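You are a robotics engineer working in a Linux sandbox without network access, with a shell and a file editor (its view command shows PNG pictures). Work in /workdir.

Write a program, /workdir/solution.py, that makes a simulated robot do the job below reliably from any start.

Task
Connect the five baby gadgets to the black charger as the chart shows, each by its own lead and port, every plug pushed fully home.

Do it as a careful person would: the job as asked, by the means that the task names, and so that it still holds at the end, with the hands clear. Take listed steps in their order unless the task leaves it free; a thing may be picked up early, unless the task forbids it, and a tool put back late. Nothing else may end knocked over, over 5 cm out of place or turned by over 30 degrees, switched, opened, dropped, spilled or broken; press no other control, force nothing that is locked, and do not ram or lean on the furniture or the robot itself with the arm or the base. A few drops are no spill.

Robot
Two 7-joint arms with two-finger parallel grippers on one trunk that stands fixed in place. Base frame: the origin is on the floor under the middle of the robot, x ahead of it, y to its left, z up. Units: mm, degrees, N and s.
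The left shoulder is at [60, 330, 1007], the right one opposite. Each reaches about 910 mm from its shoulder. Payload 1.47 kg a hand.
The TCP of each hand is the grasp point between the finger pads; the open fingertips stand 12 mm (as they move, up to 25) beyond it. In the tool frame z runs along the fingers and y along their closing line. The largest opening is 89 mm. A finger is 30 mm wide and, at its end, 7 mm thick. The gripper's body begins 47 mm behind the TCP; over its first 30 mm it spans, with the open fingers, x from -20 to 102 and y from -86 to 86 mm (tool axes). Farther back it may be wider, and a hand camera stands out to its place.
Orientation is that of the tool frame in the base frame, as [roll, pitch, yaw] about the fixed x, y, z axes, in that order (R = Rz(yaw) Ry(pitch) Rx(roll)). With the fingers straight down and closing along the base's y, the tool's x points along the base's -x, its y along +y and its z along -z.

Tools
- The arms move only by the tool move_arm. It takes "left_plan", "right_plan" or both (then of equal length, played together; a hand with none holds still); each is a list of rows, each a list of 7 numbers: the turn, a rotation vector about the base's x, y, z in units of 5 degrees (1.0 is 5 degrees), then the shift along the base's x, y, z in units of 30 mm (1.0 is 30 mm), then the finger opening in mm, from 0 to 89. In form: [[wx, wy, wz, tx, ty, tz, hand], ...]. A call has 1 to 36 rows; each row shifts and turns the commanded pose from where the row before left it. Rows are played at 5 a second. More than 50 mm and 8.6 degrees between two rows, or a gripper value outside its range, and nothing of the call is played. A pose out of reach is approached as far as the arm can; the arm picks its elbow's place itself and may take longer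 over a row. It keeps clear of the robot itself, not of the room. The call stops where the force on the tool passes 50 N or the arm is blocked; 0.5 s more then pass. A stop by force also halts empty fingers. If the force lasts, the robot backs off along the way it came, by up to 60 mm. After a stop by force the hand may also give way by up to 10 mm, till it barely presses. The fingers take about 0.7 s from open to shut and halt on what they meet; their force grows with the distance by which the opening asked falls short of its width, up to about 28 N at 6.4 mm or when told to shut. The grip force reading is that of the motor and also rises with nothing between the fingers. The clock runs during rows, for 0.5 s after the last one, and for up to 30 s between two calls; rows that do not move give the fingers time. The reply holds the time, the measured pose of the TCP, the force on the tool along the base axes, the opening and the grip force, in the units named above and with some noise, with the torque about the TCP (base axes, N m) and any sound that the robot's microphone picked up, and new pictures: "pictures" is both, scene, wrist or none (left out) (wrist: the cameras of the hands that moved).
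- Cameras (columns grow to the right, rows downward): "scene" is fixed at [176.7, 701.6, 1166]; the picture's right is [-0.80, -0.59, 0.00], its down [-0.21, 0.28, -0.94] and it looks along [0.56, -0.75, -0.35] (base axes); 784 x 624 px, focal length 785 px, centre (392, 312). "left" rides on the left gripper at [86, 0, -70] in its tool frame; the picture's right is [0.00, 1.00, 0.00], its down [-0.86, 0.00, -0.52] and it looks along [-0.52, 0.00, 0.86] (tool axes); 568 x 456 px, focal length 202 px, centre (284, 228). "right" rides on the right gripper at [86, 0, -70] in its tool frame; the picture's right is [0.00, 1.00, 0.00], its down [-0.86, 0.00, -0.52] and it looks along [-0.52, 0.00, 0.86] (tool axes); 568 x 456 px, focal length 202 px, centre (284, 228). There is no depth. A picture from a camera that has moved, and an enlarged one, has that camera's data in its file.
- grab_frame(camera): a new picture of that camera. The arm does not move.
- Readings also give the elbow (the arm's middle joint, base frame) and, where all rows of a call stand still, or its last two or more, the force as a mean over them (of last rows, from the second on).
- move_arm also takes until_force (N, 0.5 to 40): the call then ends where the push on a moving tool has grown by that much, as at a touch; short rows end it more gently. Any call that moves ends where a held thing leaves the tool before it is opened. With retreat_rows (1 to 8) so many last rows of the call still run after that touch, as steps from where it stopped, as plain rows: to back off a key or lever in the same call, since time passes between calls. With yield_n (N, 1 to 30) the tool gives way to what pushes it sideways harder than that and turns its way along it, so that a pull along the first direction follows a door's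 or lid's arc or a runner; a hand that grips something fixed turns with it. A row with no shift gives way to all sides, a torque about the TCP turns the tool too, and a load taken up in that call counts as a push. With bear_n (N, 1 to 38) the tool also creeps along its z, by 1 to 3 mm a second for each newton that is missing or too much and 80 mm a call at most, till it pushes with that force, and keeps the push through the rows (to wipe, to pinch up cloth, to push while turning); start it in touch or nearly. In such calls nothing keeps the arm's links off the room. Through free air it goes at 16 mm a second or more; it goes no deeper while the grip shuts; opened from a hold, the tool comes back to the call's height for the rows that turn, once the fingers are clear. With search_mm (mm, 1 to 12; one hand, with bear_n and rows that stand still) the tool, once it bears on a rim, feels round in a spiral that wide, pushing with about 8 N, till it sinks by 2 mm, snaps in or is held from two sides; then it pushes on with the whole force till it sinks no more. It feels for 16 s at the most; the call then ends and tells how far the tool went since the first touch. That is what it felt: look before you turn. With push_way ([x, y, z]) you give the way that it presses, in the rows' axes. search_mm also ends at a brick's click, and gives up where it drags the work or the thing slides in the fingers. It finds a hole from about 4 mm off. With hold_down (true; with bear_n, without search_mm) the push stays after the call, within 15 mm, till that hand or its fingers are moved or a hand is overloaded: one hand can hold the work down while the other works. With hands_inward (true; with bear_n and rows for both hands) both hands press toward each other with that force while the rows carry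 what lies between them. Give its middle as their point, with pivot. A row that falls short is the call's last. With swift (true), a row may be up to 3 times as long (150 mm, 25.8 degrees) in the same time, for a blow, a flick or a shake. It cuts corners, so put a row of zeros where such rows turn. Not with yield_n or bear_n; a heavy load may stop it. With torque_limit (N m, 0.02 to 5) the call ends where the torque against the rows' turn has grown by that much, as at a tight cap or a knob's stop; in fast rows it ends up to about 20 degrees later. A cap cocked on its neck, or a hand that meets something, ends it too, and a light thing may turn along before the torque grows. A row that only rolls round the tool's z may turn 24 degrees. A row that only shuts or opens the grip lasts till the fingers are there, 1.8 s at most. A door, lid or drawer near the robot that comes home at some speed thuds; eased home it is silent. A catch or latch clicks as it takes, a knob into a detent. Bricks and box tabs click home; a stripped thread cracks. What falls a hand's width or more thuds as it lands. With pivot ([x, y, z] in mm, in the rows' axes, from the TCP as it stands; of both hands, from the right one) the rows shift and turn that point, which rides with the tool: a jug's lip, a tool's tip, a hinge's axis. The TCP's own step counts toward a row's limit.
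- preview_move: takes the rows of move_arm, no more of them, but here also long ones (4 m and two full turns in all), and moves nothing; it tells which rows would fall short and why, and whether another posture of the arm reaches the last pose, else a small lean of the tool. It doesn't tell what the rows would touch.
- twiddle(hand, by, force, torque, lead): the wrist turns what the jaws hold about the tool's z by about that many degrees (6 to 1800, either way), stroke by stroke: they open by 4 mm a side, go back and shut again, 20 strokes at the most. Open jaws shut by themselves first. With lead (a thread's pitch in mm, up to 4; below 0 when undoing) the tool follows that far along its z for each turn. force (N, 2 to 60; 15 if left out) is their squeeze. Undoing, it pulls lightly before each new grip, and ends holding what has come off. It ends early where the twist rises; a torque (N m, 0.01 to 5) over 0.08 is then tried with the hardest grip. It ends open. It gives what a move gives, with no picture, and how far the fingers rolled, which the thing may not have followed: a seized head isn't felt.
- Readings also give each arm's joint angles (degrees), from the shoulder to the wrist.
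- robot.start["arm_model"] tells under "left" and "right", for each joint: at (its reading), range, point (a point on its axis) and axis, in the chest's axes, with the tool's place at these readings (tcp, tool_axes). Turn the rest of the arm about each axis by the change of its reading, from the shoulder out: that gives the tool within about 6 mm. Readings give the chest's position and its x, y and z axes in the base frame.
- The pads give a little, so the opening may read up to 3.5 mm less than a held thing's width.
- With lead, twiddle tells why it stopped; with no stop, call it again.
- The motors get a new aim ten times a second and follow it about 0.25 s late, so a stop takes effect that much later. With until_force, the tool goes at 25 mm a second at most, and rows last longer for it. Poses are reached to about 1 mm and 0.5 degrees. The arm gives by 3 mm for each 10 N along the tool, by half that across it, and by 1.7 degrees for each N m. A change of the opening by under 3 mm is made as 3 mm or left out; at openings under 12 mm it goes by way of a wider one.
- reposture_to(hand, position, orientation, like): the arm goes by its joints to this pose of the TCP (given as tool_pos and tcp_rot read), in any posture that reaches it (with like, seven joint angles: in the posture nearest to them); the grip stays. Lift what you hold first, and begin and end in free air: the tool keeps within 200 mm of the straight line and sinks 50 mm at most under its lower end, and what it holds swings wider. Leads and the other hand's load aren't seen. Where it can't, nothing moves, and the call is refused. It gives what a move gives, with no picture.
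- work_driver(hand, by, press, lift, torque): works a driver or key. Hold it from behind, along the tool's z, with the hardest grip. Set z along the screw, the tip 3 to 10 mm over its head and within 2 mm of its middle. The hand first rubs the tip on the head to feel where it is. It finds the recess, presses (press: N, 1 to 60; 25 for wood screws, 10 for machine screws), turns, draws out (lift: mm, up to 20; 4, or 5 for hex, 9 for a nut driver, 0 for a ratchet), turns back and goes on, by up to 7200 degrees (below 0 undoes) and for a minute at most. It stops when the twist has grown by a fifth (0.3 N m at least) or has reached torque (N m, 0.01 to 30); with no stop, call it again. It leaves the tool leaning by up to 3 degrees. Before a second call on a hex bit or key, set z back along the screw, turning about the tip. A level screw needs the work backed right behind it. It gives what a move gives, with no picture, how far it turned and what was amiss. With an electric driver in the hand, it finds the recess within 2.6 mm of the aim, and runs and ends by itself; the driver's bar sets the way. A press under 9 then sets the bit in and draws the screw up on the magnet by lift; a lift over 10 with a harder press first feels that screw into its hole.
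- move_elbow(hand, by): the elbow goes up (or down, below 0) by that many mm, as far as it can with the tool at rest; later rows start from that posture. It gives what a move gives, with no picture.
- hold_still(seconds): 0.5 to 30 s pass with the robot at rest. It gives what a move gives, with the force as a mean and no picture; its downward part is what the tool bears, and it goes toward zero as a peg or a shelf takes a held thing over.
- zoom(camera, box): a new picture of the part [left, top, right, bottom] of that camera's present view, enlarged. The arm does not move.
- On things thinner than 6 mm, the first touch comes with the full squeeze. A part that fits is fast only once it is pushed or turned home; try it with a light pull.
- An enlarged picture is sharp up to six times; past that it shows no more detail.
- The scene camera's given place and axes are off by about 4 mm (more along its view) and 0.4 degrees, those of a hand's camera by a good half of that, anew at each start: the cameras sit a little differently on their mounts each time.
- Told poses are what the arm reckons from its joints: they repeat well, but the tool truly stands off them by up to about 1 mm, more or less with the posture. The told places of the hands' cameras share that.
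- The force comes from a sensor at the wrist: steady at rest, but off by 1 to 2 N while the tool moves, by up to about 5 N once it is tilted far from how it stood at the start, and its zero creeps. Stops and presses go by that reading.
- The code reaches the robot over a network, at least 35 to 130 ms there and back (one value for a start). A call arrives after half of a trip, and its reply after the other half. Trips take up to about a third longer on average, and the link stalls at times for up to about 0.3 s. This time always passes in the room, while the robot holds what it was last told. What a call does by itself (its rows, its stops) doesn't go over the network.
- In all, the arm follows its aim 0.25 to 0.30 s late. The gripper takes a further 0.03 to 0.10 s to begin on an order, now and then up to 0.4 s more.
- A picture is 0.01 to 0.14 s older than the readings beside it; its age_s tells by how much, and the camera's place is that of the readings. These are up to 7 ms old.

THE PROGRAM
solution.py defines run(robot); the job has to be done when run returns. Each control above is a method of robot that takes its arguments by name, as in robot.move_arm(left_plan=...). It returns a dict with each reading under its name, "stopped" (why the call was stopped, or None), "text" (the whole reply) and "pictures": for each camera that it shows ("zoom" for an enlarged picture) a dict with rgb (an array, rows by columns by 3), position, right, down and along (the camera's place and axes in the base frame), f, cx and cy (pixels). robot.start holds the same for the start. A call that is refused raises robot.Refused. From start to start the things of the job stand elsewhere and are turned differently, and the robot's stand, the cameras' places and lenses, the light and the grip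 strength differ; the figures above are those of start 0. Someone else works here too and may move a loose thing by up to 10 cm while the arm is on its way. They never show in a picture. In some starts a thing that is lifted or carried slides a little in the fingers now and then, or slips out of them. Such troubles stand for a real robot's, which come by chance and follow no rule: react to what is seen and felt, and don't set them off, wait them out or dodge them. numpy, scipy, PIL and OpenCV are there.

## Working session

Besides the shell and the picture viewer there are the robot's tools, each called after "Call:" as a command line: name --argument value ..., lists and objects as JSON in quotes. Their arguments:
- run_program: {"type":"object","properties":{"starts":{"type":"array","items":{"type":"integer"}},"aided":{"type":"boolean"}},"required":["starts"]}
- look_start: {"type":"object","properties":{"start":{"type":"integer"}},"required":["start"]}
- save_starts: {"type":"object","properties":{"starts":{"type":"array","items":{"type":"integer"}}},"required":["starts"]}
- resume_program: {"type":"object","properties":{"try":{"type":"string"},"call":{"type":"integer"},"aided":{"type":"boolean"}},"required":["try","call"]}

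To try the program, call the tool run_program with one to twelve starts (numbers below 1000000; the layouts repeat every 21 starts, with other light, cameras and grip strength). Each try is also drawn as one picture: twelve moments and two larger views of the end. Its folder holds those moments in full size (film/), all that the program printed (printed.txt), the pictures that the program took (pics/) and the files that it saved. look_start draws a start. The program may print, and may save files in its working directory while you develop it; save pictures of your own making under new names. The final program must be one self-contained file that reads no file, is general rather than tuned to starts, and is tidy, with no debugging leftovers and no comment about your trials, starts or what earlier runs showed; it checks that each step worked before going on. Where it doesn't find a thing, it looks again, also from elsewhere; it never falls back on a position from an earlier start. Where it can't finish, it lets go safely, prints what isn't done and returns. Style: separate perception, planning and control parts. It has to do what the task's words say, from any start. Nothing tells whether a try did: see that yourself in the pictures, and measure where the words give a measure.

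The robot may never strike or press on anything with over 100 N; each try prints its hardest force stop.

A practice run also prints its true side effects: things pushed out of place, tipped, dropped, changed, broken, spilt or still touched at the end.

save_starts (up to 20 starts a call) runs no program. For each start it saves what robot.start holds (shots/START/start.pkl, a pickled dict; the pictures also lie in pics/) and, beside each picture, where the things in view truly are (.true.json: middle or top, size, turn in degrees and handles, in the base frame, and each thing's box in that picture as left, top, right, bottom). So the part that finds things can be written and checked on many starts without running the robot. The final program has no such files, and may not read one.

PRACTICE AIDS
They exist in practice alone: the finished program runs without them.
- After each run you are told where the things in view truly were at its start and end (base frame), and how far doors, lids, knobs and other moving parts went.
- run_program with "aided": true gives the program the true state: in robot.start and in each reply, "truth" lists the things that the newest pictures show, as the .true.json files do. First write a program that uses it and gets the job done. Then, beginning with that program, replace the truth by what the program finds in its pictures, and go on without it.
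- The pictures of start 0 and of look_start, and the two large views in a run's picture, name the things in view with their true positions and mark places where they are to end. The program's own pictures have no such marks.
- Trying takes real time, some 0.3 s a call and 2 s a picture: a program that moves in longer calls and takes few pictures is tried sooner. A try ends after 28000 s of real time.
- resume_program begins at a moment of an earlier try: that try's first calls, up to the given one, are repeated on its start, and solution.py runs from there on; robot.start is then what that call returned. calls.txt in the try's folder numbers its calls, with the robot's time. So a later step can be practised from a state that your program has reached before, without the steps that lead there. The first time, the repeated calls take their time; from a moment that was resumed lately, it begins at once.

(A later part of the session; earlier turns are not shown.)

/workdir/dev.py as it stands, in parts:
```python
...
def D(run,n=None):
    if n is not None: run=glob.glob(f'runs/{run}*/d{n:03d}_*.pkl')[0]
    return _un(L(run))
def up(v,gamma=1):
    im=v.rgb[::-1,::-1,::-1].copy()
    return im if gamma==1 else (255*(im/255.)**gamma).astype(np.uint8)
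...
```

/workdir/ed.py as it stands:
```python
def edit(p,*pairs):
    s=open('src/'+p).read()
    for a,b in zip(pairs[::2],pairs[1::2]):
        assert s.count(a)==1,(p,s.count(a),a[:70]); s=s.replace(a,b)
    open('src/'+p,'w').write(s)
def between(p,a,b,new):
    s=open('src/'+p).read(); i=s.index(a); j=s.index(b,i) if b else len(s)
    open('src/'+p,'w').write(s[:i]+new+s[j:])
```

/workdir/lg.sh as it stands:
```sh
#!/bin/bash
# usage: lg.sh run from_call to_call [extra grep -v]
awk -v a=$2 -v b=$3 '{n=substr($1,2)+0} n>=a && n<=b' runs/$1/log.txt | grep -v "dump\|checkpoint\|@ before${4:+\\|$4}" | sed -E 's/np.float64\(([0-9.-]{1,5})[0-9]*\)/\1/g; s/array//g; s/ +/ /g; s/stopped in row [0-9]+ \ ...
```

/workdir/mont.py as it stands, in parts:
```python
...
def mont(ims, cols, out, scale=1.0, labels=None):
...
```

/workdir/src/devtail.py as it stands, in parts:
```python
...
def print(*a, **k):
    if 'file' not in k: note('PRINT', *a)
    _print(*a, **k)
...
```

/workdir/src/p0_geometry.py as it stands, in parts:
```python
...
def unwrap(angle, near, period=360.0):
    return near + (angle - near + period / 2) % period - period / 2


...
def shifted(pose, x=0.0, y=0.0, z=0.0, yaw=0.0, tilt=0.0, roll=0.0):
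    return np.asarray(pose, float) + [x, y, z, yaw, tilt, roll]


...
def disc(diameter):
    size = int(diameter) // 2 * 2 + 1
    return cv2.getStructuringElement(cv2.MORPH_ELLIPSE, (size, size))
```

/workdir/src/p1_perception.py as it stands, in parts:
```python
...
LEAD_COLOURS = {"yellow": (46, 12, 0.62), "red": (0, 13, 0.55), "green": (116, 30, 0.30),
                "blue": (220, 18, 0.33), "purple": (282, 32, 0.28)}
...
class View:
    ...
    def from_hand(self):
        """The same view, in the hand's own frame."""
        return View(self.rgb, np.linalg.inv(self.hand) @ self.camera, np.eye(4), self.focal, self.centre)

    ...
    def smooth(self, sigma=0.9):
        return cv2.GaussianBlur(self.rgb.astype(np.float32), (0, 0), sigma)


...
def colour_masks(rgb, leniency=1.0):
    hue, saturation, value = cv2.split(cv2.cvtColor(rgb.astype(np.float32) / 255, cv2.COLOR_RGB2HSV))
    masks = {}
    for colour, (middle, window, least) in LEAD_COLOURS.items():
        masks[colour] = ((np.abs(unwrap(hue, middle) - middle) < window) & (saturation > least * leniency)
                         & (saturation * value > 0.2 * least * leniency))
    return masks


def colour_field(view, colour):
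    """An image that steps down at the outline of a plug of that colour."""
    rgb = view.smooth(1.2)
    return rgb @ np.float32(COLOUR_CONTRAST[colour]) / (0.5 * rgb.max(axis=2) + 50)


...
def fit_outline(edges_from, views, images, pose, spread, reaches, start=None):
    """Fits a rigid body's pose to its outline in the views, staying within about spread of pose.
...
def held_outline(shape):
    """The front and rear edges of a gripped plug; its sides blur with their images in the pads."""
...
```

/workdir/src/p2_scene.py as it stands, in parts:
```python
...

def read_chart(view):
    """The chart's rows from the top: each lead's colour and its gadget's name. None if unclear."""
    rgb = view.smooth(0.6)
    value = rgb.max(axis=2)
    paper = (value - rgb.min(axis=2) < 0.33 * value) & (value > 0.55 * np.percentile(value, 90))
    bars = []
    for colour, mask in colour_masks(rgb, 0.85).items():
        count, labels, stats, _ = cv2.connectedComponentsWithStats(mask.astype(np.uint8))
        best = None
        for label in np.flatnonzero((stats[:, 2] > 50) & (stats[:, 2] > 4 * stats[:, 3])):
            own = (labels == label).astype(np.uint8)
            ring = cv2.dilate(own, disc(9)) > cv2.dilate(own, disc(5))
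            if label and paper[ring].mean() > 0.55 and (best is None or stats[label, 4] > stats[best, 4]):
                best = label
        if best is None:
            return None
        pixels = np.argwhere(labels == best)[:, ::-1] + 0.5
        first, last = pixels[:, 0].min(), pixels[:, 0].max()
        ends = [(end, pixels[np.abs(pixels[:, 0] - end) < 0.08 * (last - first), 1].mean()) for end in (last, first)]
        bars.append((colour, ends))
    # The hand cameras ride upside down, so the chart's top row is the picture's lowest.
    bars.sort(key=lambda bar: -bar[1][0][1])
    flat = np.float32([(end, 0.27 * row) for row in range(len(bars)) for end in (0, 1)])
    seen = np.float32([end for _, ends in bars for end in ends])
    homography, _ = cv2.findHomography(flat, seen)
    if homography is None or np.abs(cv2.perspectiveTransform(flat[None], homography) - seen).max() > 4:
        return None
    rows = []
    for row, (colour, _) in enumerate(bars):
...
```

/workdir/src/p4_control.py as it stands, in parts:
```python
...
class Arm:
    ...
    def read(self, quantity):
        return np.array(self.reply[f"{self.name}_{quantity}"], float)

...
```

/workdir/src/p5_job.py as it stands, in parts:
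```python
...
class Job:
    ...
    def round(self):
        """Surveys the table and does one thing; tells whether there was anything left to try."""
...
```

View /workdir/v/a.png

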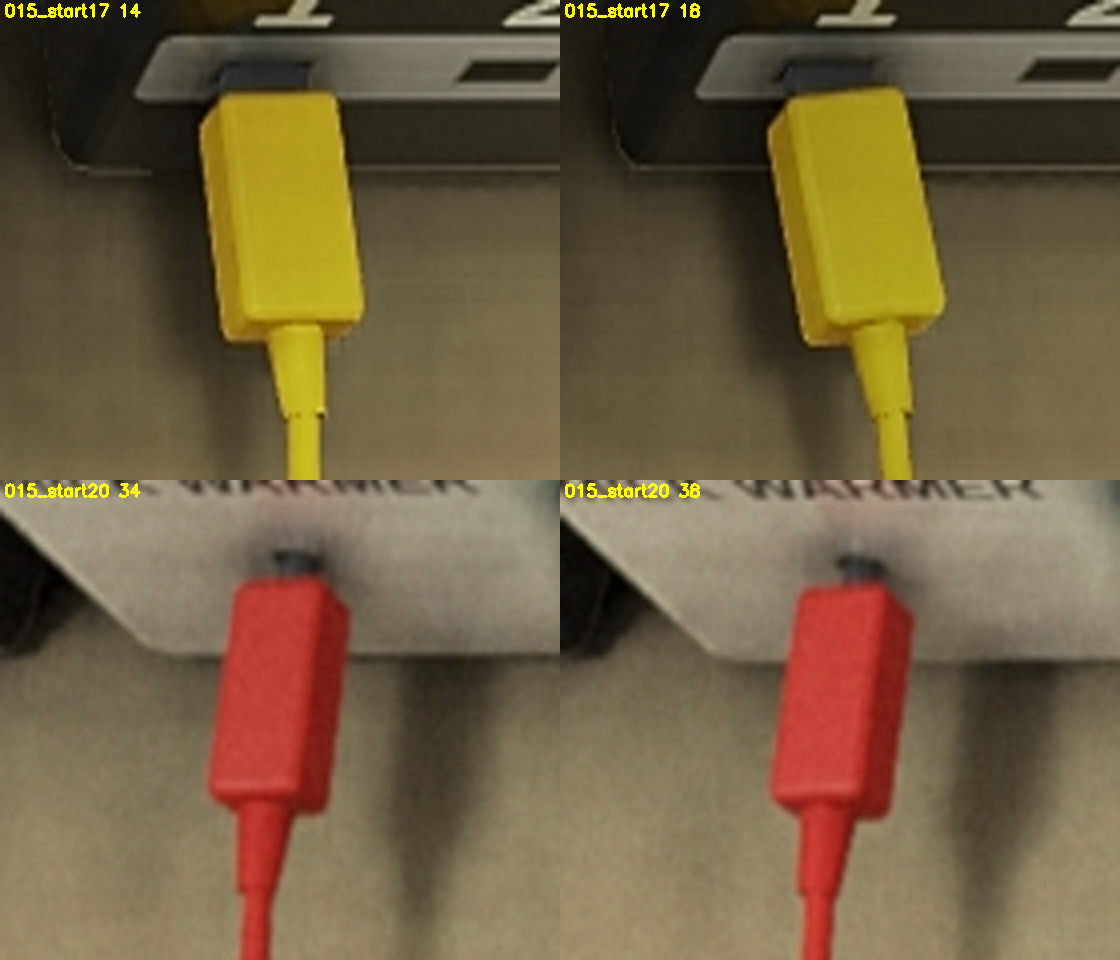

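```bash
cd /workdir && cat > t_held.py <<'E'
exec(open('dev.py').read())
import sys
def fit2(view, colour, shape, expected, square):
    v,im=view.from_hand(),colour_field(view,colour)
    out=[]
    for tilt,sp in ((0,2),(9,5),(-9,5),(18,5),(-18,5)):
        e=shifted(expected,tilt=tilt)
        out.append(fit_outline(held_outline(shape),[v],[im],e,(1,0.05,1,0.1,sp,1 if square else 6),(3,1.5,1,0.7)))
        if out[0][1]>0.9: break
    return out
for f in sorted(glob.glob('runs/01[45]*/d*_held.pkl')):
    d=D(f); sq=d['width']-d['shape'].width<0.3
    o=fit2(d['view'],d['colour'],d['shape'],d['was'],sq)
    if len(o)>1:
        print(f[5:-9],d['shape'].size[0],d['colour'][0],d['width'],d['was'].round(1),' | '.join(f"{u:.2f} {(p-d['was'])[[0,2,4,5]].round(1)}" for p,u in o if u>=o[0][1]))
E
time python t_held.py
```

```text
014_start19/d020 l y 17.8 [  5.5   0.  -24.9  -0.   -4.7  -0. ] 0.67 [ 1.3  1.8  1.8 -0. ] | 0.92 [1.1 1.  8.2 0. ] | 0.68 [ 1.1  0.5 12.4  0. ]
014_start19/d021 l y 17.8 [  6.8   0.  -23.2   0.   -2.9  -0. ] 0.68 [-0.5  0.3  1.9 -0.1] | 0.97 [-0.3 -0.4  6.1 -0.2] | 0.92 [-0.7  0.2  3.8 -0. ] | 0.94 [ 0.  -0.8  7.3 -0.1]
014_start4/d018 s b 14.1 [  5.5   0.  -23.7   0.  -12.4  -0. ] 0.86 [ 0.1  0.1 -0.  -0. ]
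014_start5/d044 s r 14.0 [  4.8   0.  -24.4   0.  -12.5  -0. ] 0.89 [ 0.6  0.7  0.7 -0.1]
014_start5/d045 s r 15.1 [  5.4   0.  -23.7   0.  -11.8  -0.1] 0.65 [ 0.7  0.9  0.7 -8.5] | 0.78 [ 1.3  1.4 -4.1 -8.7]
014_start5/d048 s r 14.0 [  6.5   0.  -24.6   0.  -12.4  -0. ] 0.89 [-0.1 -0.   0.1 -0. ]
014_start5/d052 l g 17.9 [  5.3   0.  -18.1   0.  -18.5  -0. ] 0.32 [ 0.5  0.4 -0.3 -0. ] | 0.66 [ -0.6  -0.6 -13.2  -0. ] | 0.66 [  0.    0.  -17.7  -0. ]
015_start1/d025 l b 18.1 [  5.6   0.  -25.3  -0.   -5.2   0. ] 0.66 [-0.1  0.8  2.7  0.1] | 0.96 [0.2 0.1 6.8 0.2] | 0.91 [-0.2  0.6  4.9  0.2] | 0.94 [ 0.4 -0.3  8.   0.2]
015_start11/d036 s y 13.9 [  5.7   0.  -23.   -0.  -14.7  -0. ] 0.89 [ 0.4  0.3 -0.2 -0.2]
015_start13/d052 l g 18.0 [  6.   -0.  -20.7  -0.   -9.9   0. ] 0.79 [ 1.   0.2 -3.7  0.1] | 0.96 [ 0.9  0.4 -4.7  0.1] | 0.97 [ 0.7  0.8 -5.5  0. ] | 0.80 [-1.2 -1.3 16.   0.1]
015_start16/d036 s g 14.0 [  5.8   0.  -24.4   0.  -12.8  -0. ] 0.89 [0.3 0.4 0.2 0. ]
015_start17/d009 l y 17.9 [  6.   -0.  -21.5   0.   -6.2  -0. ] 0.63 [0.4 0.5 0.3 0.1] | 0.95 [-0.3 -0.3  8.5  0.1] | 0.63 [ 0.8  1.  -4.2  0.1] | 0.88 [-0.1 -0.6 10.3  0.1]
015_start17/d011 l y 17.9 [  6.4  -0.  -21.   -0.   -5.9   0. ] 0.64 [-0.1 -0.1 -0.1  0.1] | 0.94 [-0.8 -0.8  8.4  0. ] | 0.92 [-0.5 -1.1  9.4  0.1] | 0.64 [  1.    1.2 -11.3   0. ]
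015_start17/d013 l y 17.9 [  6.3   0.  -21.1  -0.   -6.    0. ] 0.65 [-0.1 -0.1 -0.1  0.1] | 0.97 [-0.7 -0.8  7.7  0. ] | 0.95 [-0.5 -1.1  9.   0.1]
015_start20/d032 s r 14.3 [  4.7  -0.  -23.5   0.  -14.1  -3.3] 0.77 [1.3 1.4 1.2 4.9] | 0.78 [ 0.4  0.5 10.9  4.7] | 0.78 [-0.1 -0.1 17.7  4.8]
015_start20/d033 s r 14.3 [  6.   -0.  -22.1  -0.  -12.9   1.6] 0.80 [0. 0. 0. 1.] | 0.99 [ 0.7  0.8 -6.4  0.7] | 0.99 [ 0.6  0.9 -6.9  0.8]
015_start5/d072 l b 17.6 [  5.5   0.  -24.3   0.   -6.6   0. ] 0.57 [-1.2 -1.3 -1.  -0. ] | 0.89 [  0.6   0.3 -16.6  -0.1] | 0.79 [ -0.3  -0.4 -23.8  -0.1]
real	0m12.511s
user	0m11.623s
sys	0m0.858s
```

```bash
cd /workdir && ./lg.sh 015_start17 287 330 | cut -c1-260; echo; ./lg.sh 015_start13 423 443;  echo; ./lg.sh 015_start16 161 185; grep -h "dump.*held" runs/015_start17/log.txt | awk '{n=substr($1,2)+0} n>=287 && n<=330'; grep -h "dump.*held" runs/015_start13/log.txt | awk '{n=substr($1,2)+0} n>=423 && n<=443'; grep -h "dump.*held" runs/015_start16/log.txt | awk '{n=substr($1,2)+0} n>=161 && n<=185'; grep -A1 " cord 0" runs/015*/log.txt
```

```text
[287 333s] pick large blue plug left 360.0
[290 343s] fits 0.86 l0 [571.0, 24.6, 746.4, 280.9, -0.8, -0.0] 0.51 l1 [570.7, 27.8, 748.7, 295.8, -2.0, 6.5]
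[292 344s] fits 0.87 l0 [571.0, 24.4, 746.2, 280.6, -2.1, -0.0] 0.43 l1 [571.0, 26.2, 746.1, 295.7, -7.7, 7.3]
[295 349s] touch True 1.71 [0. -0.6 0.8] ([569.7, 31.5, 765.4, 280.6, 4. , 0. ]), opening=30.0, cost=5.809)
[297 352s] press stopped the held thing left the tool; the commanded pose is now the measured one
[297 352s] PRINT blue lead: the left hand was stopped
[307 361s] survey lb[575, 28, -80]18 lg[546, 211, 102]15 sg[593, -209, -78]14 lr[630, -32, 87]19 sr[618, -327, -91]15 lp[527, 101, 100]18 sp[581, -339, -84]13
[307 361s] order b:l1.0 r:l0.5/s0.9 g:l4.6/s0.3 p:l0.0/s0.0
[309 365s] pick large blue plug left 360.0
[311 369s] fits 0.80 l0 [573.9, 26.3, 746.5, 280.7, -1.4, 0.4] 0.45 l1 [573.3, 29.9, 750.0, 283.3, 1.6, 28.3]
[313 370s] fits 0.84 l0 [574.0, 26.2, 746.7, 280.7, -2.7, -0.2] 0.43 l1 [573.8, 28.4, 746.5, 295.5, -5.1, 9.2]
[316 376s] touch True 1.01 [-0.6 -0.3 1.3] ([572.6, 33.3, 765.4, 280.7, 4. , 0. ]), opening=30.0, cost=5.852)
[318 378s] press stopped the force on the tool passed its limit at 50 N (the readings are from after the stop); the commanded pose is now the measured one
[318 378s] PRINT blue lead: the left hand was stopped
[328 388s] survey lb[576, 25, -81]18 lg[545, 212, 106]15 sg[592, -207, -79]14 lr[630, -34, 88]18 sr[618, -327, -90]14 lp[527, 101, 98]18 sp[581, -338, -85]13
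[328 388s] order b:l1.7 r:l0.5/s0.9 g:l4.7/s0.2 p:l0.0/s0.0
[328 388s] better blue lead [563.1 76.4] [45 0] 1.25 2.48 2.02
[329 388s] pick Drag blue left [563.1 76.4] [45 0] [564.3 82. 764.4 283.4 0. 0. ]

[423 593s] pick small red plug right 0.0
[425 600s] fits 0.84 s0 [572.0, -227.9, 744.9, -83.5, 0.7, -5.1] 0.57 s1 [571.8, -226.5, 745.9, -85.5, 1.8, -14.7]
[427 602s] fits 0.78 s0 [572.2, -228.3, 744.4, -83.7, 0.6, -4.4] 0.45 s1 [573.3, -227.7, 744.3, -82.7, -2.3, -1.7]
[430 607s] touch True 1.88 [0.1 -0.1 -0.1] ([571.1, -218. , 765.3, -83.7, 12. , 0. ]), opening=26.0, cost=5.744)
[432 610s] press stopped the held thing left the tool; the commanded pose is now the measured one
[432 610s] PRINT red lead: the right hand was stopped
[442 619s] survey lg[511, 126, 97]19 sg[564, -291, -89]14 sr[575, -226, -84]14 lp[517, 84, 94]18 sp[514, -357, -92]14
[442 619s] order r:s1.1 g:l0.1/s1.0 p:l0.2/s0.1
[442 619s] better red lead [576.1 -82.5] [60 40] 0.91 1.21 1.1
[443 619s] pick Drag red right [576.1 -82.5] [60 40] [571.7 -86.6 762.7 -294.3 0. 0. ]

[161 229s] pick large yellow plug right 0.0
[164 239s] fits 0.89 l0 [625.6, 52.9, 745.6, -91.8, -0.7, 0.9] 0.57 s0 [625.4, 53.9, 747.0, -101.7, -1.2, -4.6]
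[166 241s] fits 0.85 l0 [625.5, 52.5, 745.0, -91.9, -0.4, -0.3] 0.51 s0 [625.3, 54.0, 746.7, -101.9, -1.5, -4.5]
[169 246s] touch True -0.54 [-0.7 0. 0.7] ([622.4, 59.8, 768.7, -91.9, 4. , 8. ]), opening=30.83, cost=4.0)
[172 248s] held 18.8 was [6.3 0. -24.5 0. -4.6 -8.5] is [6.3 0. -24.5 -0. -4.5 -8.4] 0.95
[173 250s] press stopped the held thing left the tool; the commanded pose is now the measured one
[173 250s] PRINT yellow lead: the right hand was stopped
[184 266s] survey ly[636, 63, -88]19 sy[636, 357, 87]15 lb[577, -129, -93]17 sb[565, 292, 93]13 lg[543, 202, 111]17 sg[593, -211, -98]13 lr[558, -185, 76]18 sr[535, -477, -90]14 lp[519, 34, 90]18 sp[524, -408, -89]14
[184 266s] order y:l0.8/s1.0 b:l0.8/s0.2 r:l0.4/s0.8 g:l2.9/s1.1 p:l0.0/s0.0
[184 266s] better yellow lead [625.7 233.4] [-30 20] 0.46 2.52 2.29
[185 266s] pick Drag yellow left [625.7 233.4] [-30 20] [626.2 238.9 765.9 273.9 0. 4. ]
[172 248s]     dump 18 held
runs/015_start9/log.txt:[350 447s]   cord 0.0
runs/015_start9/log.txt-[351 447s]     dump 35 cord
```

```bash
cd /workdir && grep -h "dump.*lying" runs/015_start17/log.txt | awk '{n=substr($1,2)+0} n>=287 && n<=330'; grep -h "dump.*lying" runs/015_start13/log.txt | awk '{n=substr($1,2)+0} n>=423 && n<=443';  grep -h -A1 " cord [-0-9]" runs/015_start{3,9,16}/log.txt | grep -A1 "cord \(0\|-\|[6-9]\|1\)"; cat > t.py <<'E'
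exec(open('dev.py').read())
ims=[];lb=[]
import subprocess
for run,a,b in (('015_start17',287,330),('015_start13',423,443),('015_start16',161,185)):
    for l in open(f'runs/{run}/log.txt'):
        if 'dump' in l and 'lying' in l and a<=int(l[1:].split()[0])<=b:
            d=D(run,int(l.split()[3])); ims.append(up(d['views'][-1],0.8)); lb.append(run+' '+l.split()[3])
mont(ims,2,'v/a.png',1.1,lb)
E
python t.py
```

```text
[292 344s]     dump 23 lying
[313 370s]     dump 25 lying
[427 602s]     dump 43 lying
[67 98s]   cord 6.1
[68 98s]     dump 7 cord
--
[332 424s]   cord 6.0
[333 424s]     dump 33 cord
--
[350 447s]   cord 0.0
[351 447s]     dump 35 cord
--
[87 139s]   cord 6.0
[88 139s]     dump 9 cord
```

View /workdir/v/a.png

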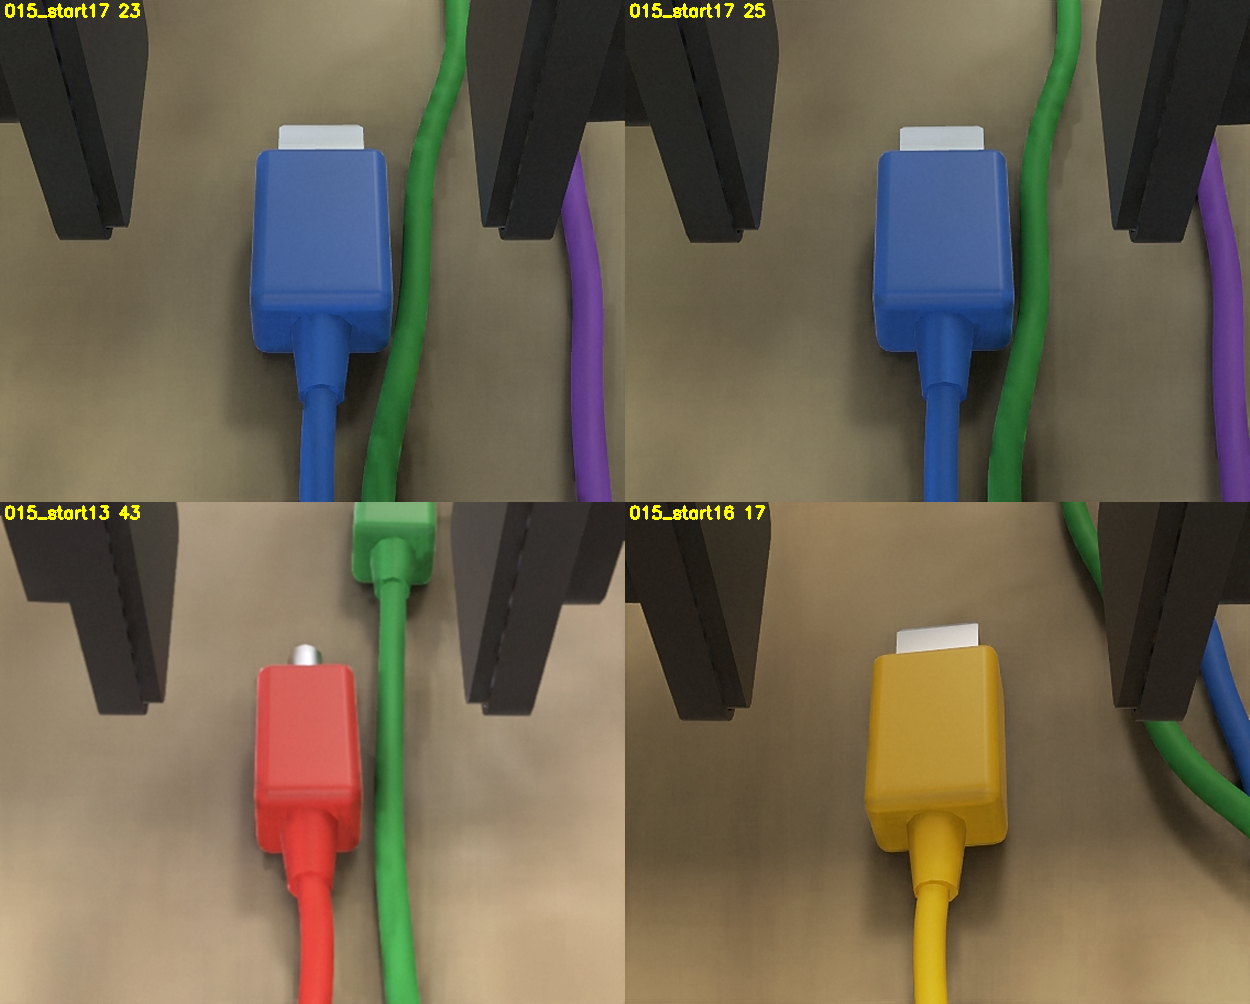

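```bash
cd /workdir && cat > grasps.py <<'E'
import re,sys,glob
import numpy as np
for run in sorted(sum((glob.glob(f'runs/{b}*') for b in sys.argv[1:]),[])):
    txt=open(run+'/log.txt').read().split('] pick ')[1:]
    for t in txt:
        t=t.split('== checkpoint')[0]
        if t.startswith('Drag'): continue
        m=re.search(r'touch (\w+) ([-\d.]+) .*?pose=array\(\[(.*?)\]\), opening=(?:np.float64\()?([\d.]+).*cost=(?:np.float64\()?([\d.]+)',t)
        if not m: continue
        p=[float(x) for x in m[3].split(',')]; op=float(m[4]); cost=float(m[5]); size=t.split()[0]
        w=18 if size=='large' else 14
        play=round(op-w-6*abs(np.sin(np.radians(p[5])))); h=(cost-0.5*abs(p[5])-0.2*(12-play))*2
        if h<1 and float(m[2])<1.3: continue
        held=re.findall(r'held ([\d.]+) was .*? is \[(.*?)\] ([\d.]+)',t)
        print(run[5:],*t.split()[:2],'lean',p[5],'play',play,'cells',round(h*h),'touch',m[2],*[f"({a} z{b.split()[2]} t{b.split()[4]})" for a,b,c in held[:2]],'ok' if 'push True' in t else re.findall('PRINT (.*)',t))
E
python grasps.py 014 015
```

```text
014_start0 small red lean 0.0 play 12 cells 221 touch 4.82 (14.1 z-27.2 t-13.7) (14.1 z-27.3 t-14.2) ok
014_start12 small red lean 0.0 play 5 cells 68 touch 3.3 (13.9 z-27. t-13.) (13.9 z-26.9 t-11.6) ok
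014_start19 large yellow lean 0.0 play 12 cells 132 touch 3.73 (17.8 z-23.2 t-2.9) (17.8 z-22.9 t-0.9) ok
014_start19 large blue lean 0.0 play 12 cells 99 touch 2.83 (17.8 z-22.1 t-10.2) (17.8 z-22.1 t-10.5) ok
014_start19 small red lean 0.0 play 12 cells 126 touch 3.83 (14.0 z-27. t-13.3) (14.0 z-27.1 t-13.7) ok
014_start4 small green lean 0.0 play 5 cells 65 touch 0.5 (14.1 z-24.3 t-12.6) (14.1 z-24.3 t-12.9) ok
014_start4 large green lean 0.0 play 12 cells 2 touch -0.31 (18.1 z-21.3 t-5.4) (18.1 z-21.2 t-5.2) ok
014_start5 large blue lean 0.0 play 5 cells 65 touch 3.24 (17.9 z-23.3 t-5.2) (17.9 z-23.2 t-4.) ok
014_start5 small red lean 0.0 play 12 cells 119 touch 1.05 (14.0 z-23.7 t-11.8) (15.1 z-22.8 t-11.1) ['red lead: the right hand was stopped']
014_start5 large green lean 0.0 play 12 cells 50 touch 2.64 (17.9 z-17.7 t-18.7) ["green lead: the plug can't be made out between the fingers"]
014_start5 large green lean 0.0 play 12 cells 39 touch 2.34 (17.9 z-21.5 t-7.9) (17.9 z-21.5 t-8.2) ok
015_start1 large blue lean 0.0 play 12 cells 156 touch 2.44 (18.1 z-24.5 t-2.5) (18.1 z-24.2 t-0.3) ok
015_start1 large purple lean 0.0 play 12 cells 122 touch 3.94 (18.1 z-25.8 t-4.8) (18.1 z-25.7 t-4.5) ok
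015_start11 small yellow lean 0.0 play 12 cells 115 touch 1.34 (13.9 z-22.7 t-14.8) (13.9 z-22.6 t-15.1) ok
015_start11 small blue lean 0.0 play 12 cells 0 touch 1.34 (13.9 z-23.7 t-13.) (13.9 z-23.7 t-13.6) ok
015_start13 large yellow lean 0.0 play 12 cells 0 touch 2.07 (18.0 z-20.7 t-6.) (18.0 z-20.5 t-5.9) ok
015_start13 small yellow lean 0.0 play 12 cells 0 touch 2.28 (13.9 z-25. t-12.2) (13.9 z-24.9 t-12.1) ok
015_start13 large blue lean 0.0 play 12 cells 0 touch 1.67 (18.0 z-20.6 t-6.1) (18.0 z-20.5 t-6.4) ok
015_start13 small blue lean 0.0 play 12 cells 0 touch 2.18 (13.9 z-23.9 t-13.2) (13.9 z-23.9 t-13.8) ok
015_start13 large red lean -12.0 play 8 cells 0 touch 1.34 (19.2 z-24.9 t-5.) (19.2 z-24.8 t-4.9) ok
015_start13 small red lean 0.0 play 12 cells 132 touch 1.88 ['red lead: the right hand was stopped']
015_start13 small red lean 0.0 play 8 cells 0 touch 2.18 (13.9 z-24.4 t-11.3) (13.9 z-24.4 t-12.4) ok
015_start13 large green lean 0.0 play 12 cells 4 touch 2.27 (18.0 z-20.6 t-13.6) (18.0 z-20.5 t-14.6) ok
015_start13 small green lean 0.0 play 12 cells 0 touch 1.98 (13.9 z-23.8 t-12.9) (13.9 z-23.9 t-13.7) ok
015_start13 small purple lean 0.0 play 12 cells 0 touch 2.28 (13.9 z-23. t-13.4) (13.9 z-23. t-13.8) ok
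015_start13 large purple lean 0.0 play 12 cells 0 touch 1.77 (18.0 z-21.5 t-5.) (18.0 z-21.4 t-5.2) ok
015_start16 small green lean 0.0 play 12 cells 35 touch 0.23 (14.0 z-24. t-12.7) (14.0 z-24.1 t-13.) ok
015_start16 small yellow lean 0.0 play 12 cells 133 touch 3.63 (14.0 z-27.3 t-13.5) (14.0 z-27.3 t-13.3) ok
015_start17 large blue lean 0.0 play 12 cells 135 touch 1.71 ['blue lead: the left hand was stopped']
015_start17 large blue lean 0.0 play 12 cells 137 touch 1.01 ['blue lead: the left hand was stopped']
015_start17 small red lean 0.0 play 5 cells 68 touch 1.42 (14.0 z-24. t-13.2) (14.0 z-24. t-13.5) ok
015_start17 large purple lean 0.0 play 5 cells 8 touch 3.81 (17.9 z-24.3 t-5.2) (17.9 z-23.9 t-3.1) ok
015_start17 small purple lean 0.0 play 12 cells 0 touch 1.32 (14.0 z-23.9 t-12.5) (14.0 z-24. t-12.8) ok
015_start17 small green lean 0.0 play 12 cells 0 touch 1.32 (14.0 z-23.8 t-13.) (14.0 z-23.9 t-13.3) ok
015_start20 small red lean 0.0 play 12 cells 141 touch 0.46 (14.3 z-22.1 t-12.9) (14.3 z-22. t-12.9) []
015_start3 large blue lean 0.0 play 5 cells 9 touch 0.69 (17.9 z-21.9 t-4.) (17.9 z-21.9 t-3.9) ok
015_start3 large green lean 0.0 play 12 cells 118 touch 3.39 (17.9 z-24.6 t-4.6) (17.9 z-24.6 t-4.5) ok
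015_start5 large green lean 0.0 play 12 cells 288 touch 4.54 (17.9 z-24.8 t-6.4) (17.9 z-24.7 t-6.5) ok
015_start5 small red lean 0.0 play 5 cells 0 touch 2.45 (14.0 z-26.3 t-11.3) (14.0 z-26.4 t-12.3) ok
015_start5 large blue lean 0.0 play 12 cells 288 touch 4.34 (17.6 z-25.7 t-7.6) ['blue lead: its lead caught on something']
015_start5 large blue lean 0.0 play 12 cells 301 touch 4.64 (17.9 z-26.4 t-4.) (17.9 z-26.3 t-4.1) ok
015_start6 large blue lean 0.0 play 5 cells 4 touch 2.54 (18.0 z-24. t-4.1) (18.0 z-23.9 t-2.4) ok
015_start6 small red lean 0.0 play 12 cells 124 touch 1.84 (13.9 z-24.5 t-12.4) (13.9 z-24.4 t-12.9) ok
015_start6 large purple lean 0.0 play 12 cells 1 touch 0.54 (18.0 z-20.3 t-6.) (18.0 z-20.2 t-6.2) ok
015_start9 large blue lean 0.0 play 12 cells 138 touch 2.33 (18.1 z-25.5 t-4.5) (18.1 z-25.5 t-4.6) ok
```

```bash
cd /workdir && cat > t.py <<'E'
exec(open('dev.py').read())
ims=[];lb=[]
for f in sorted(glob.glob('runs/015_start10/d*_chart.pkl'))+sorted(glob.glob('runs/015_start15/d*_chart.pkl'))[:1]+sorted(glob.glob('runs/015_start20/d*_chart.pkl'))[:2]:
    ims.append(up(D(f)['view'])); lb.append(f[9:-10])
mont(ims,3,'v/a.png',0.9,lb)
E
python t.py; grep -h likeness runs/01[45]*/log.txt
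```

```text
[51 75s] likeness [1 0 3 2 4] [50. 94. 92. 93. 95.]
[53 66s] likeness [1 0 3 2 4] [83. 94. 94. 93. 96.]
[51 66s] likeness [1 0 3 2 4] [46. 95. 90. 89. 95.]
[51 69s] likeness [1 0 3 2 4] [46. 87. 92. 93. 95.]
[56 67s] likeness [1 0 3 2 4] [83. 95. 84. 87. 93.]
[53 71s] likeness [1 0 3 2 4] [94. 93. 94. 93. 96.]
[51 68s] likeness [1 0 3 2 4] [39. 91. 95. 93. 95.]
[51 74s] likeness [1 0 3 2 4] [47. 93. 91. 90. 95.]
[74 90s] likeness [1 0 3 2 4] [55. 93. 95. 91. 97.]
[51 75s] likeness [1 0 3 2 4] [51. 92. 96. 93. 97.]
[51 70s] likeness [1 0 3 2 4] [65. 93. 92. 92. 95.]
[51 68s] likeness [1 0 3 2 4] [60. 94. 86. 89. 93.]
[51 68s] likeness [1 0 3 2 4] [50. 94. 96. 94. 95.]
[51 63s] likeness [1 0 3 2 4] [57. 93. 87. 87. 93.]
[51 70s] likeness [1 0 3 2 4] [60. 95. 90. 90. 94.]
[51 66s] likeness [1 0 3 2 4] [49. 93. 94. 94. 97.]
```

View /workdir/v/a.png

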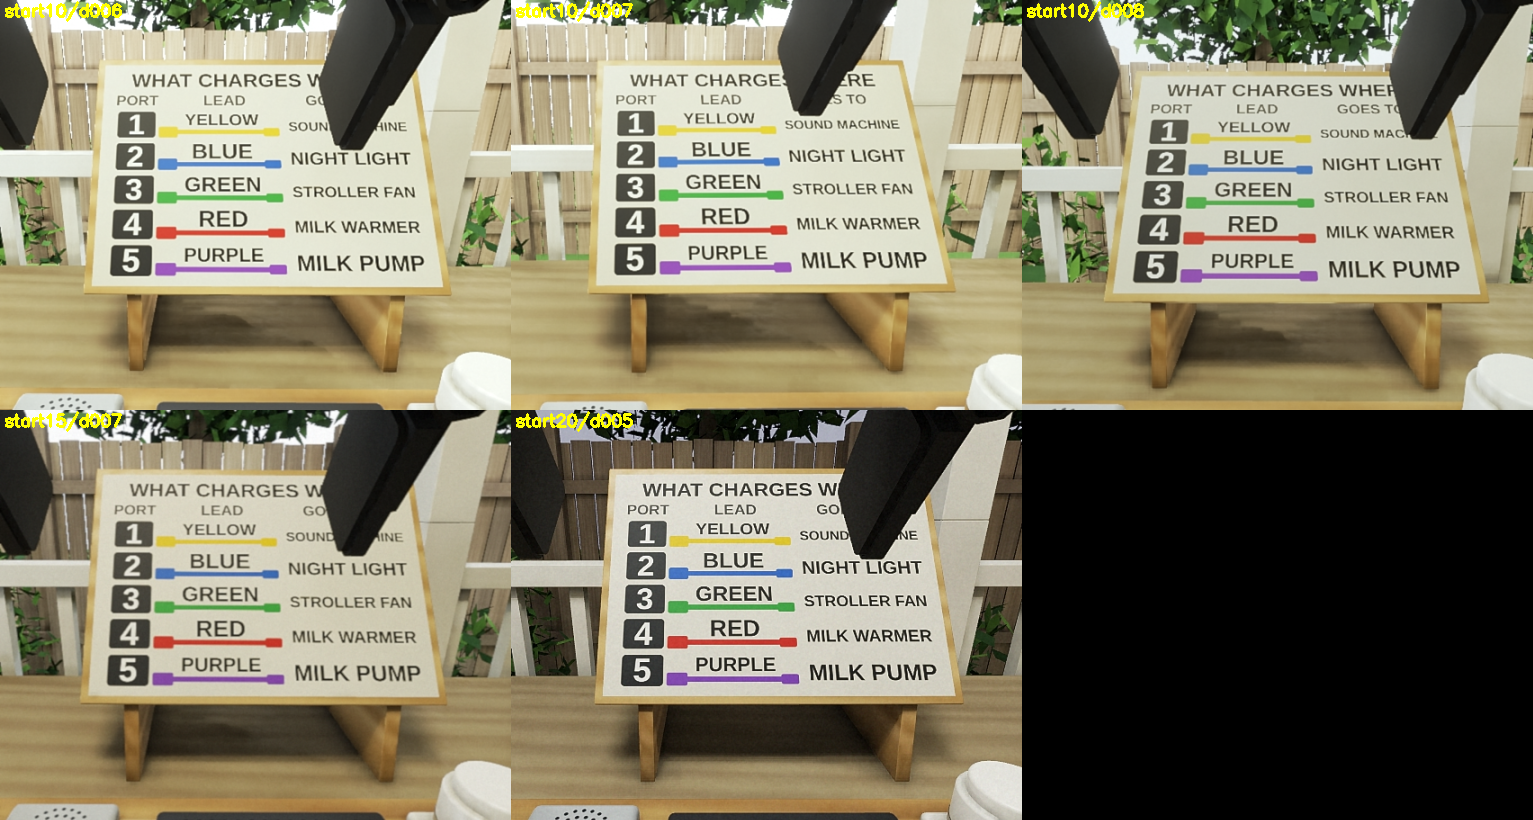

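```bash
cd /workdir && cat > e.py <<'E'
from ed import *
edit('p2_scene.py','''def read_chart(view):
    """The chart's rows from the top: each lead's colour and its gadget's name. None if unclear."""
    rgb = view.smooth(0.6)
    value = rgb.max(axis=2)
    paper = (value - rgb.min(axis=2) < 0.33 * value) & (value > 0.55 * np.percentile(value, 90))
    bars = []
    for colour, mask in colour_masks(rgb, 0.85).items():
''','''def white_balanced(rgb):
    """The picture, with the bright half of its middle made neutral."""
    rows, columns, _ = np.array(rgb.shape) // 3
    middle = rgb[rows:-rows, columns:-columns].reshape(-1, 3)
    return rgb * 200 / np.median(middle[middle.min(axis=1) >= np.median(middle.min(axis=1))], axis=0)


def read_chart(view, leniency):
    """The chart's rows from the top: each lead's colour and its gadget's name. None if unclear."""
    rgb = white_balanced(view.smooth(0.6))
    value = rgb.max(axis=2)
    paper = (value - rgb.min(axis=2) < 0.33 * value) & (value > 120)
    bars = []
    for colour, mask in colour_masks(rgb, leniency).items():
''')
edit('p1_perception.py','''        masks[colour] = ((np.abs(unwrap(hue, middle) - middle) < window) & (saturation > least * leniency)
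                         & (saturation * value > 0.2 * least * leniency))''','''        masks[colour] = ((np.abs(unwrap(hue, middle) - middle) < window + 15 * (1 - leniency))
                         & (saturation > least * leniency) & (saturation * value > 0.2 * least * leniency))''')
E
python e.py; cat > t.py <<'E'
exec(open('dev.py').read())
rng=np.random.default_rng(0)
for f in sorted(glob.glob('runs/01[45]*/d*_chart.pkl')):
    v=D(f)['view']; base=v.rgb.copy(); out=[]
    for k in range(9):
        g=rng.uniform(0.6,1.25)*rng.uniform(0.9,1.1,3) if k else 1
        v.rgb=np.clip(255*(base/255.)**(rng.uniform(0.8,1.2) if k else 1)*g,0,255).astype(np.uint8)
        r=[read_chart(v,l) for l in (0.8,0.6,0.45)]
        out.append(''.join('-' if x is None else '1' if ''.join(c[0] for c,_ in x) in('ybgrp','ybrgp') else ''.join(c[0] for c,_ in x) for x in r))
    print(f[5:-10],*out)
E
python t.py
```

```text
014_start0/d005 111 111 111 111 111 111 111 111 111
014_start12/d005 --- --- --- --- --- --- --- --- ---
014_start12/d006 1-1 1-- 1-1 1-- 1-1 1-- 1-1 1-1 1--
014_start19/d005 11- 111 111 11- 11- 11- 11- 111 1-1
014_start4/d005 111 111 111 111 11- 11- 111 111 111
014_start5/d005 1-- 1-- 1-- 1-- 1-- 11- 1-- 1-- 11-
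014_start5/d006 1-- 1-- 1-- 1-- 1-- 1-- --- 1-- 1--
014_start5/d007 11- 11- 1-- 1-- 11- 11- 1-- 11- 11-
015_start1/d005 11- -1- 11- 1-- 11- 11- 11- --- 11-
015_start1/d006 1-1 1-- 1-1 111 1-1 111 111 111 1-1
015_start10/d006 --- --- --1 --- --- --- --- --- ---
015_start10/d007 --- -1- -1- --- --- -1- --- --- ---
015_start10/d008 --- --- --- --- --- --- --- --- ---
015_start11/d005 111 111 111 11- 111 111 111 111 111
015_start13/d005 11- 1-1 1-1 1-1 111 11- 1-- 11- 1-1
015_start15/d007 111 111 111 111 111 111 111 111 111
015_start16/d005 111 111 111 111 111 111 111 111 111
015_start17/d005 11- 1-- 11- 11- 11- 11- 11- 11- 1--
015_start20/d005 1-1 1-1 1-1 11- 11- 1-1 111 1-1 11-
015_start3/d005 11- 11- 111 11- 111 11- 11- 11- 11-
015_start5/d005 1-- 11- 11- 1-- 11- 11- 1-- 11- 11-
015_start6/d005 111 111 111 111 111 111 111 -11 111
015_start9/d005 111 111 111 111 111 111 111 111 1-1
```

```bash
cd /workdir && cat > t.py <<'E'
exec(open('dev.py').read())
ims=[];lb=[]
for f in ['runs/014_start12/d005_chart.pkl','runs/015_start10/d006_chart.pkl','runs/014_start5/d006_chart.pkl']:
    v=D(f)['view']; rgb=white_balanced(v.smooth(0.6)); value=rgb.max(2); sat=(value-rgb.min(2))/np.maximum(value,1)
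    paper=(sat<0.33)&(value>120)
    ims.append(np.clip(rgb,0,255).astype(np.uint8)[::-1,::-1,::-1].copy()); lb.append(f[5:-10])
    for th in (0.3,0.4):
        count,labels,stats,_=cv2.connectedComponentsWithStats(((sat>th)&(value>70)).astype(np.uint8))
        hue=cv2.cvtColor(rgb/255,cv2.COLOR_RGB2HSV)[...,0] if rgb.dtype==np.float32 else cv2.cvtColor((rgb/255).astype(np.float32),cv2.COLOR_RGB2HSV)[...,0]
        for l in np.flatnonzero((stats[:,2]>50)&(stats[:,2]>4*stats[:,3])):
            own=(labels==l).astype(np.uint8); ring=cv2.dilate(own,disc(9))>cv2.dilate(own,disc(5))
            print(f[5:-10],th,stats[l],'paper %.2f hue %.0f sat %.2f'%(paper[ring].mean(),np.median(hue[own>0]),np.median(sat[own>0])))
mont(ims,3,'v/a.png',0.9,lb)
E
python t.py
```

```text
014_start12/d005 0.3 [  79    0  489   41 8040] paper 0.73 hue 34 sat 0.43
014_start12/d005 0.3 [ 248  152  147   14 1057] paper 1.00 hue 266 sat 0.61
014_start12/d005 0.3 [ 250  192  144   15 1122] paper 0.99 hue 4 sat 0.73
014_start12/d005 0.3 [253 233 139  12 890] paper 1.00 hue 124 sat 0.52
014_start12/d005 0.3 [255 269 137  13 930] paper 1.00 hue 222 sat 0.63
014_start12/d005 0.3 [257 305 134  13 899] paper 1.00 hue 50 sat 0.63
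014_start12/d005 0.3 [199 387 128   6 569] paper 0.94 hue 39 sat 0.38
014_start12/d005 0.4 [  81    0  449   27 5163] paper 0.66 hue 33 sat 0.45
014_start12/d005 0.4 [249 152 145  13 959] paper 1.00 hue 266 sat 0.61
014_start12/d005 0.4 [251 193 142  13 968] paper 1.00 hue 4 sat 0.74
014_start12/d005 0.4 [253 233 139  11 679] paper 1.00 hue 125 sat 0.56
014_start12/d005 0.4 [255 270 136  11 777] paper 1.00 hue 222 sat 0.65
014_start12/d005 0.4 [257 306 134  12 848] paper 1.00 hue 50 sat 0.64
014_start12/d005 0.4 [201 387  67   4 198] paper 0.91 hue 39 sat 0.43
015_start10/d006 0.3 [ 249  150  146   14 1028] paper 1.00 hue 276 sat 0.53
015_start10/d006 0.3 [ 251  190  144   14 1111] paper 1.00 hue 6 sat 0.68
015_start10/d006 0.3 [254 230 139  12 816] paper 1.00 hue 119 sat 0.51
015_start10/d006 0.3 [255 267 138  13 912] paper 1.00 hue 218 sat 0.57
015_start10/d006 0.3 [257 303 135  12 898] paper 1.00 hue 53 sat 0.58
015_start10/d006 0.3 [206 385 105   5 445] paper 0.94 hue 43 sat 0.37
015_start10/d006 0.4 [  85    0  461   27 5900] paper 0.35 hue 39 sat 0.47
015_start10/d006 0.4 [250 150 145  13 914] paper 1.00 hue 276 sat 0.54
015_start10/d006 0.4 [251 191 143  13 970] paper 1.00 hue 5 sat 0.71
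015_start10/d006 0.4 [254 231 139  11 745] paper 1.00 hue 119 sat 0.52
015_start10/d006 0.4 [256 268 136  11 673] paper 1.00 hue 218 sat 0.59
015_start10/d006 0.4 [258 304 133  11 694] paper 1.00 hue 53 sat 0.60
014_start5/d006 0.3 [ 256  151  148   14 1159] paper 1.00 hue 274 sat 0.58
014_start5/d006 0.3 [ 260  193  145   14 1136] paper 1.00 hue 4 sat 0.72
014_start5/d006 0.3 [265 233 140  13 958] paper 1.00 hue 121 sat 0.52
014_start5/d006 0.3 [269 270 137  13 963] paper 0.96 hue 219 sat 0.63
014_start5/d006 0.3 [273 306 133  12 879] paper 1.00 hue 53 sat 0.65
014_start5/d006 0.4 [  55    0  513   19 7909] paper 0.69 hue 38 sat 0.51
014_start5/d006 0.4 [ 257  151  147   14 1027] paper 1.00 hue 274 sat 0.59
014_start5/d006 0.4 [ 261  193  144   14 1109] paper 1.00 hue 4 sat 0.73
014_start5/d006 0.4 [266 234 138  11 683] paper 1.00 hue 122 sat 0.55
014_start5/d006 0.4 [269 271 136  12 895] paper 1.00 hue 219 sat 0.64
014_start5/d006 0.4 [273 306 133  12 862] paper 1.00 hue 53 sat 0.65
```

```bash
cd /workdir && cat > e.py <<'E'
from ed import *
between('p2_scene.py','def read_chart(view, leniency):','    # The hand cameras ride upside down','''def chart_bars(rgb, least_saturation):
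    """(colour, pixels) of the leads that are drawn on the chart, one below the other; None if unclear."""
    hue, saturation, value = cv2.split(cv2.cvtColor(rgb.astype(np.float32) / 255, cv2.COLOR_RGB2HSV))
    paper = (saturation < 0.33) & (value > 0.47)
    _, labels, stats, _ = cv2.connectedComponentsWithStats(np.uint8((saturation > least_saturation) & (value > 0.25)))
    bars = []
    for label in np.flatnonzero((stats[:, 2] > 50) & (stats[:, 2] > 4 * stats[:, 3])):
        own = (labels == label).astype(np.uint8)
        if label and paper[cv2.dilate(own, disc(9)) > cv2.dilate(own, disc(5))].mean() > 0.8:
            bars.append(label)
    if len(bars) < len(LEAD_COLOURS):
        return None
    spans = stats[bars][:, (0, 2)]
    bars = np.array(bars)[np.argsort(np.abs(spans - np.median(spans, axis=0)).sum(axis=1))[:len(LEAD_COLOURS)]]
    mismatch = np.array([[np.median(np.abs(unwrap(hue[labels == bar], middle) - middle)) for bar in bars]
                         for middle, _, _ in LEAD_COLOURS.values()])
    rows, columns = linear_sum_assignment(mismatch)
    if mismatch[rows, columns].max() > 30:
        return None
    return [(colour, np.argwhere(labels == bar)[:, ::-1] + 0.5) for colour, bar in zip(LEAD_COLOURS, bars[columns])]


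def read_chart(view, least_saturation):
    """The chart's rows from the top: each lead's colour and its gadget's name. None if unclear."""
    rgb = white_balanced(view.smooth(0.6))
    bars = []
    for colour, pixels in chart_bars(rgb, least_saturation) or ():
        first, last = pixels[:, 0].min(), pixels[:, 0].max()
        ends = [(end, pixels[np.abs(pixels[:, 0] - end) < 0.08 * (last - first), 1].mean()) for end in (last, first)]
        bars.append((colour, ends))
    if not bars:
        return None
''')
edit('p1_perception.py','''window + 15 * (1 - leniency))
                         & (saturation > least * leniency) & (saturation * value > 0.2 * least * leniency))''','''window) & (saturation > least * leniency)
                         & (saturation * value > 0.2 * least * leniency))''')
E
python e.py; cat > t.py <<'E'
exec(open('dev.py').read())
rng=np.random.default_rng(0)
for f in sorted(glob.glob('runs/01[45]*/d*_chart.pkl')):
    v=D(f)['view']; base=v.rgb.copy(); out=[]
    for k in range(9):
        g=rng.uniform(0.6,1.25)*rng.uniform(0.9,1.1,3) if k else 1
        v.rgb=np.clip(255*(base/255.)**(rng.uniform(0.8,1.2) if k else 1)*g,0,255).astype(np.uint8)
        r=[read_chart(v,l) for l in (0.33,0.42,0.25)]
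        out.append(''.join('-' if x is None else '1' if ''.join(c[0] for c,_ in x) in('ybgrp','ybrgp') else ''.join(c[0] for c,_ in x) for x in r))
    print(f[5:-10],*out)
E
python t.py
```

```text
014_start0/d005 111 111 111 111 111 111 111 111 111
014_start12/d005 111 111 111 111 111 111 111 111 111
014_start12/d006 11- 11- 11- 11- 11- 11- 11- 11- 111
014_start19/d005 111 111 111 111 111 111 111 111 111
014_start4/d005 111 111 111 111 111 111 111 111 111
014_start5/d005 111 111 111 111 111 111 111 111 111
014_start5/d006 111 111 111 111 111 111 111 111 111
014_start5/d007 111 111 111 111 111 111 111 111 111
015_start1/d005 111 111 111 111 111 111 111 111 111
015_start1/d006 111 111 111 111 111 111 111 111 111
015_start10/d006 111 111 111 111 111 111 111 111 111
015_start10/d007 111 111 111 111 111 111 111 111 111
015_start10/d008 111 111 111 111 111 1-1 111 111 111
015_start11/d005 111 111 111 111 111 111 111 111 111
015_start13/d005 111 111 111 111 111 111 111 111 111
015_start15/d007 111 111 111 111 111 111 111 111 111
015_start16/d005 111 111 111 111 111 111 111 1-1 111
015_start17/d005 111 111 111 111 111 111 111 111 111
015_start20/d005 111 111 111 111 111 111 111 111 111
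015_start3/d005 111 111 111 111 111 111 111 111 111
015_start5/d005 111 111 111 111 111 111 111 111 111
015_start6/d005 111 111 111 111 111 111 111 111 111
015_start9/d005 111 111 111 111 111 111 111 111 1-1
```

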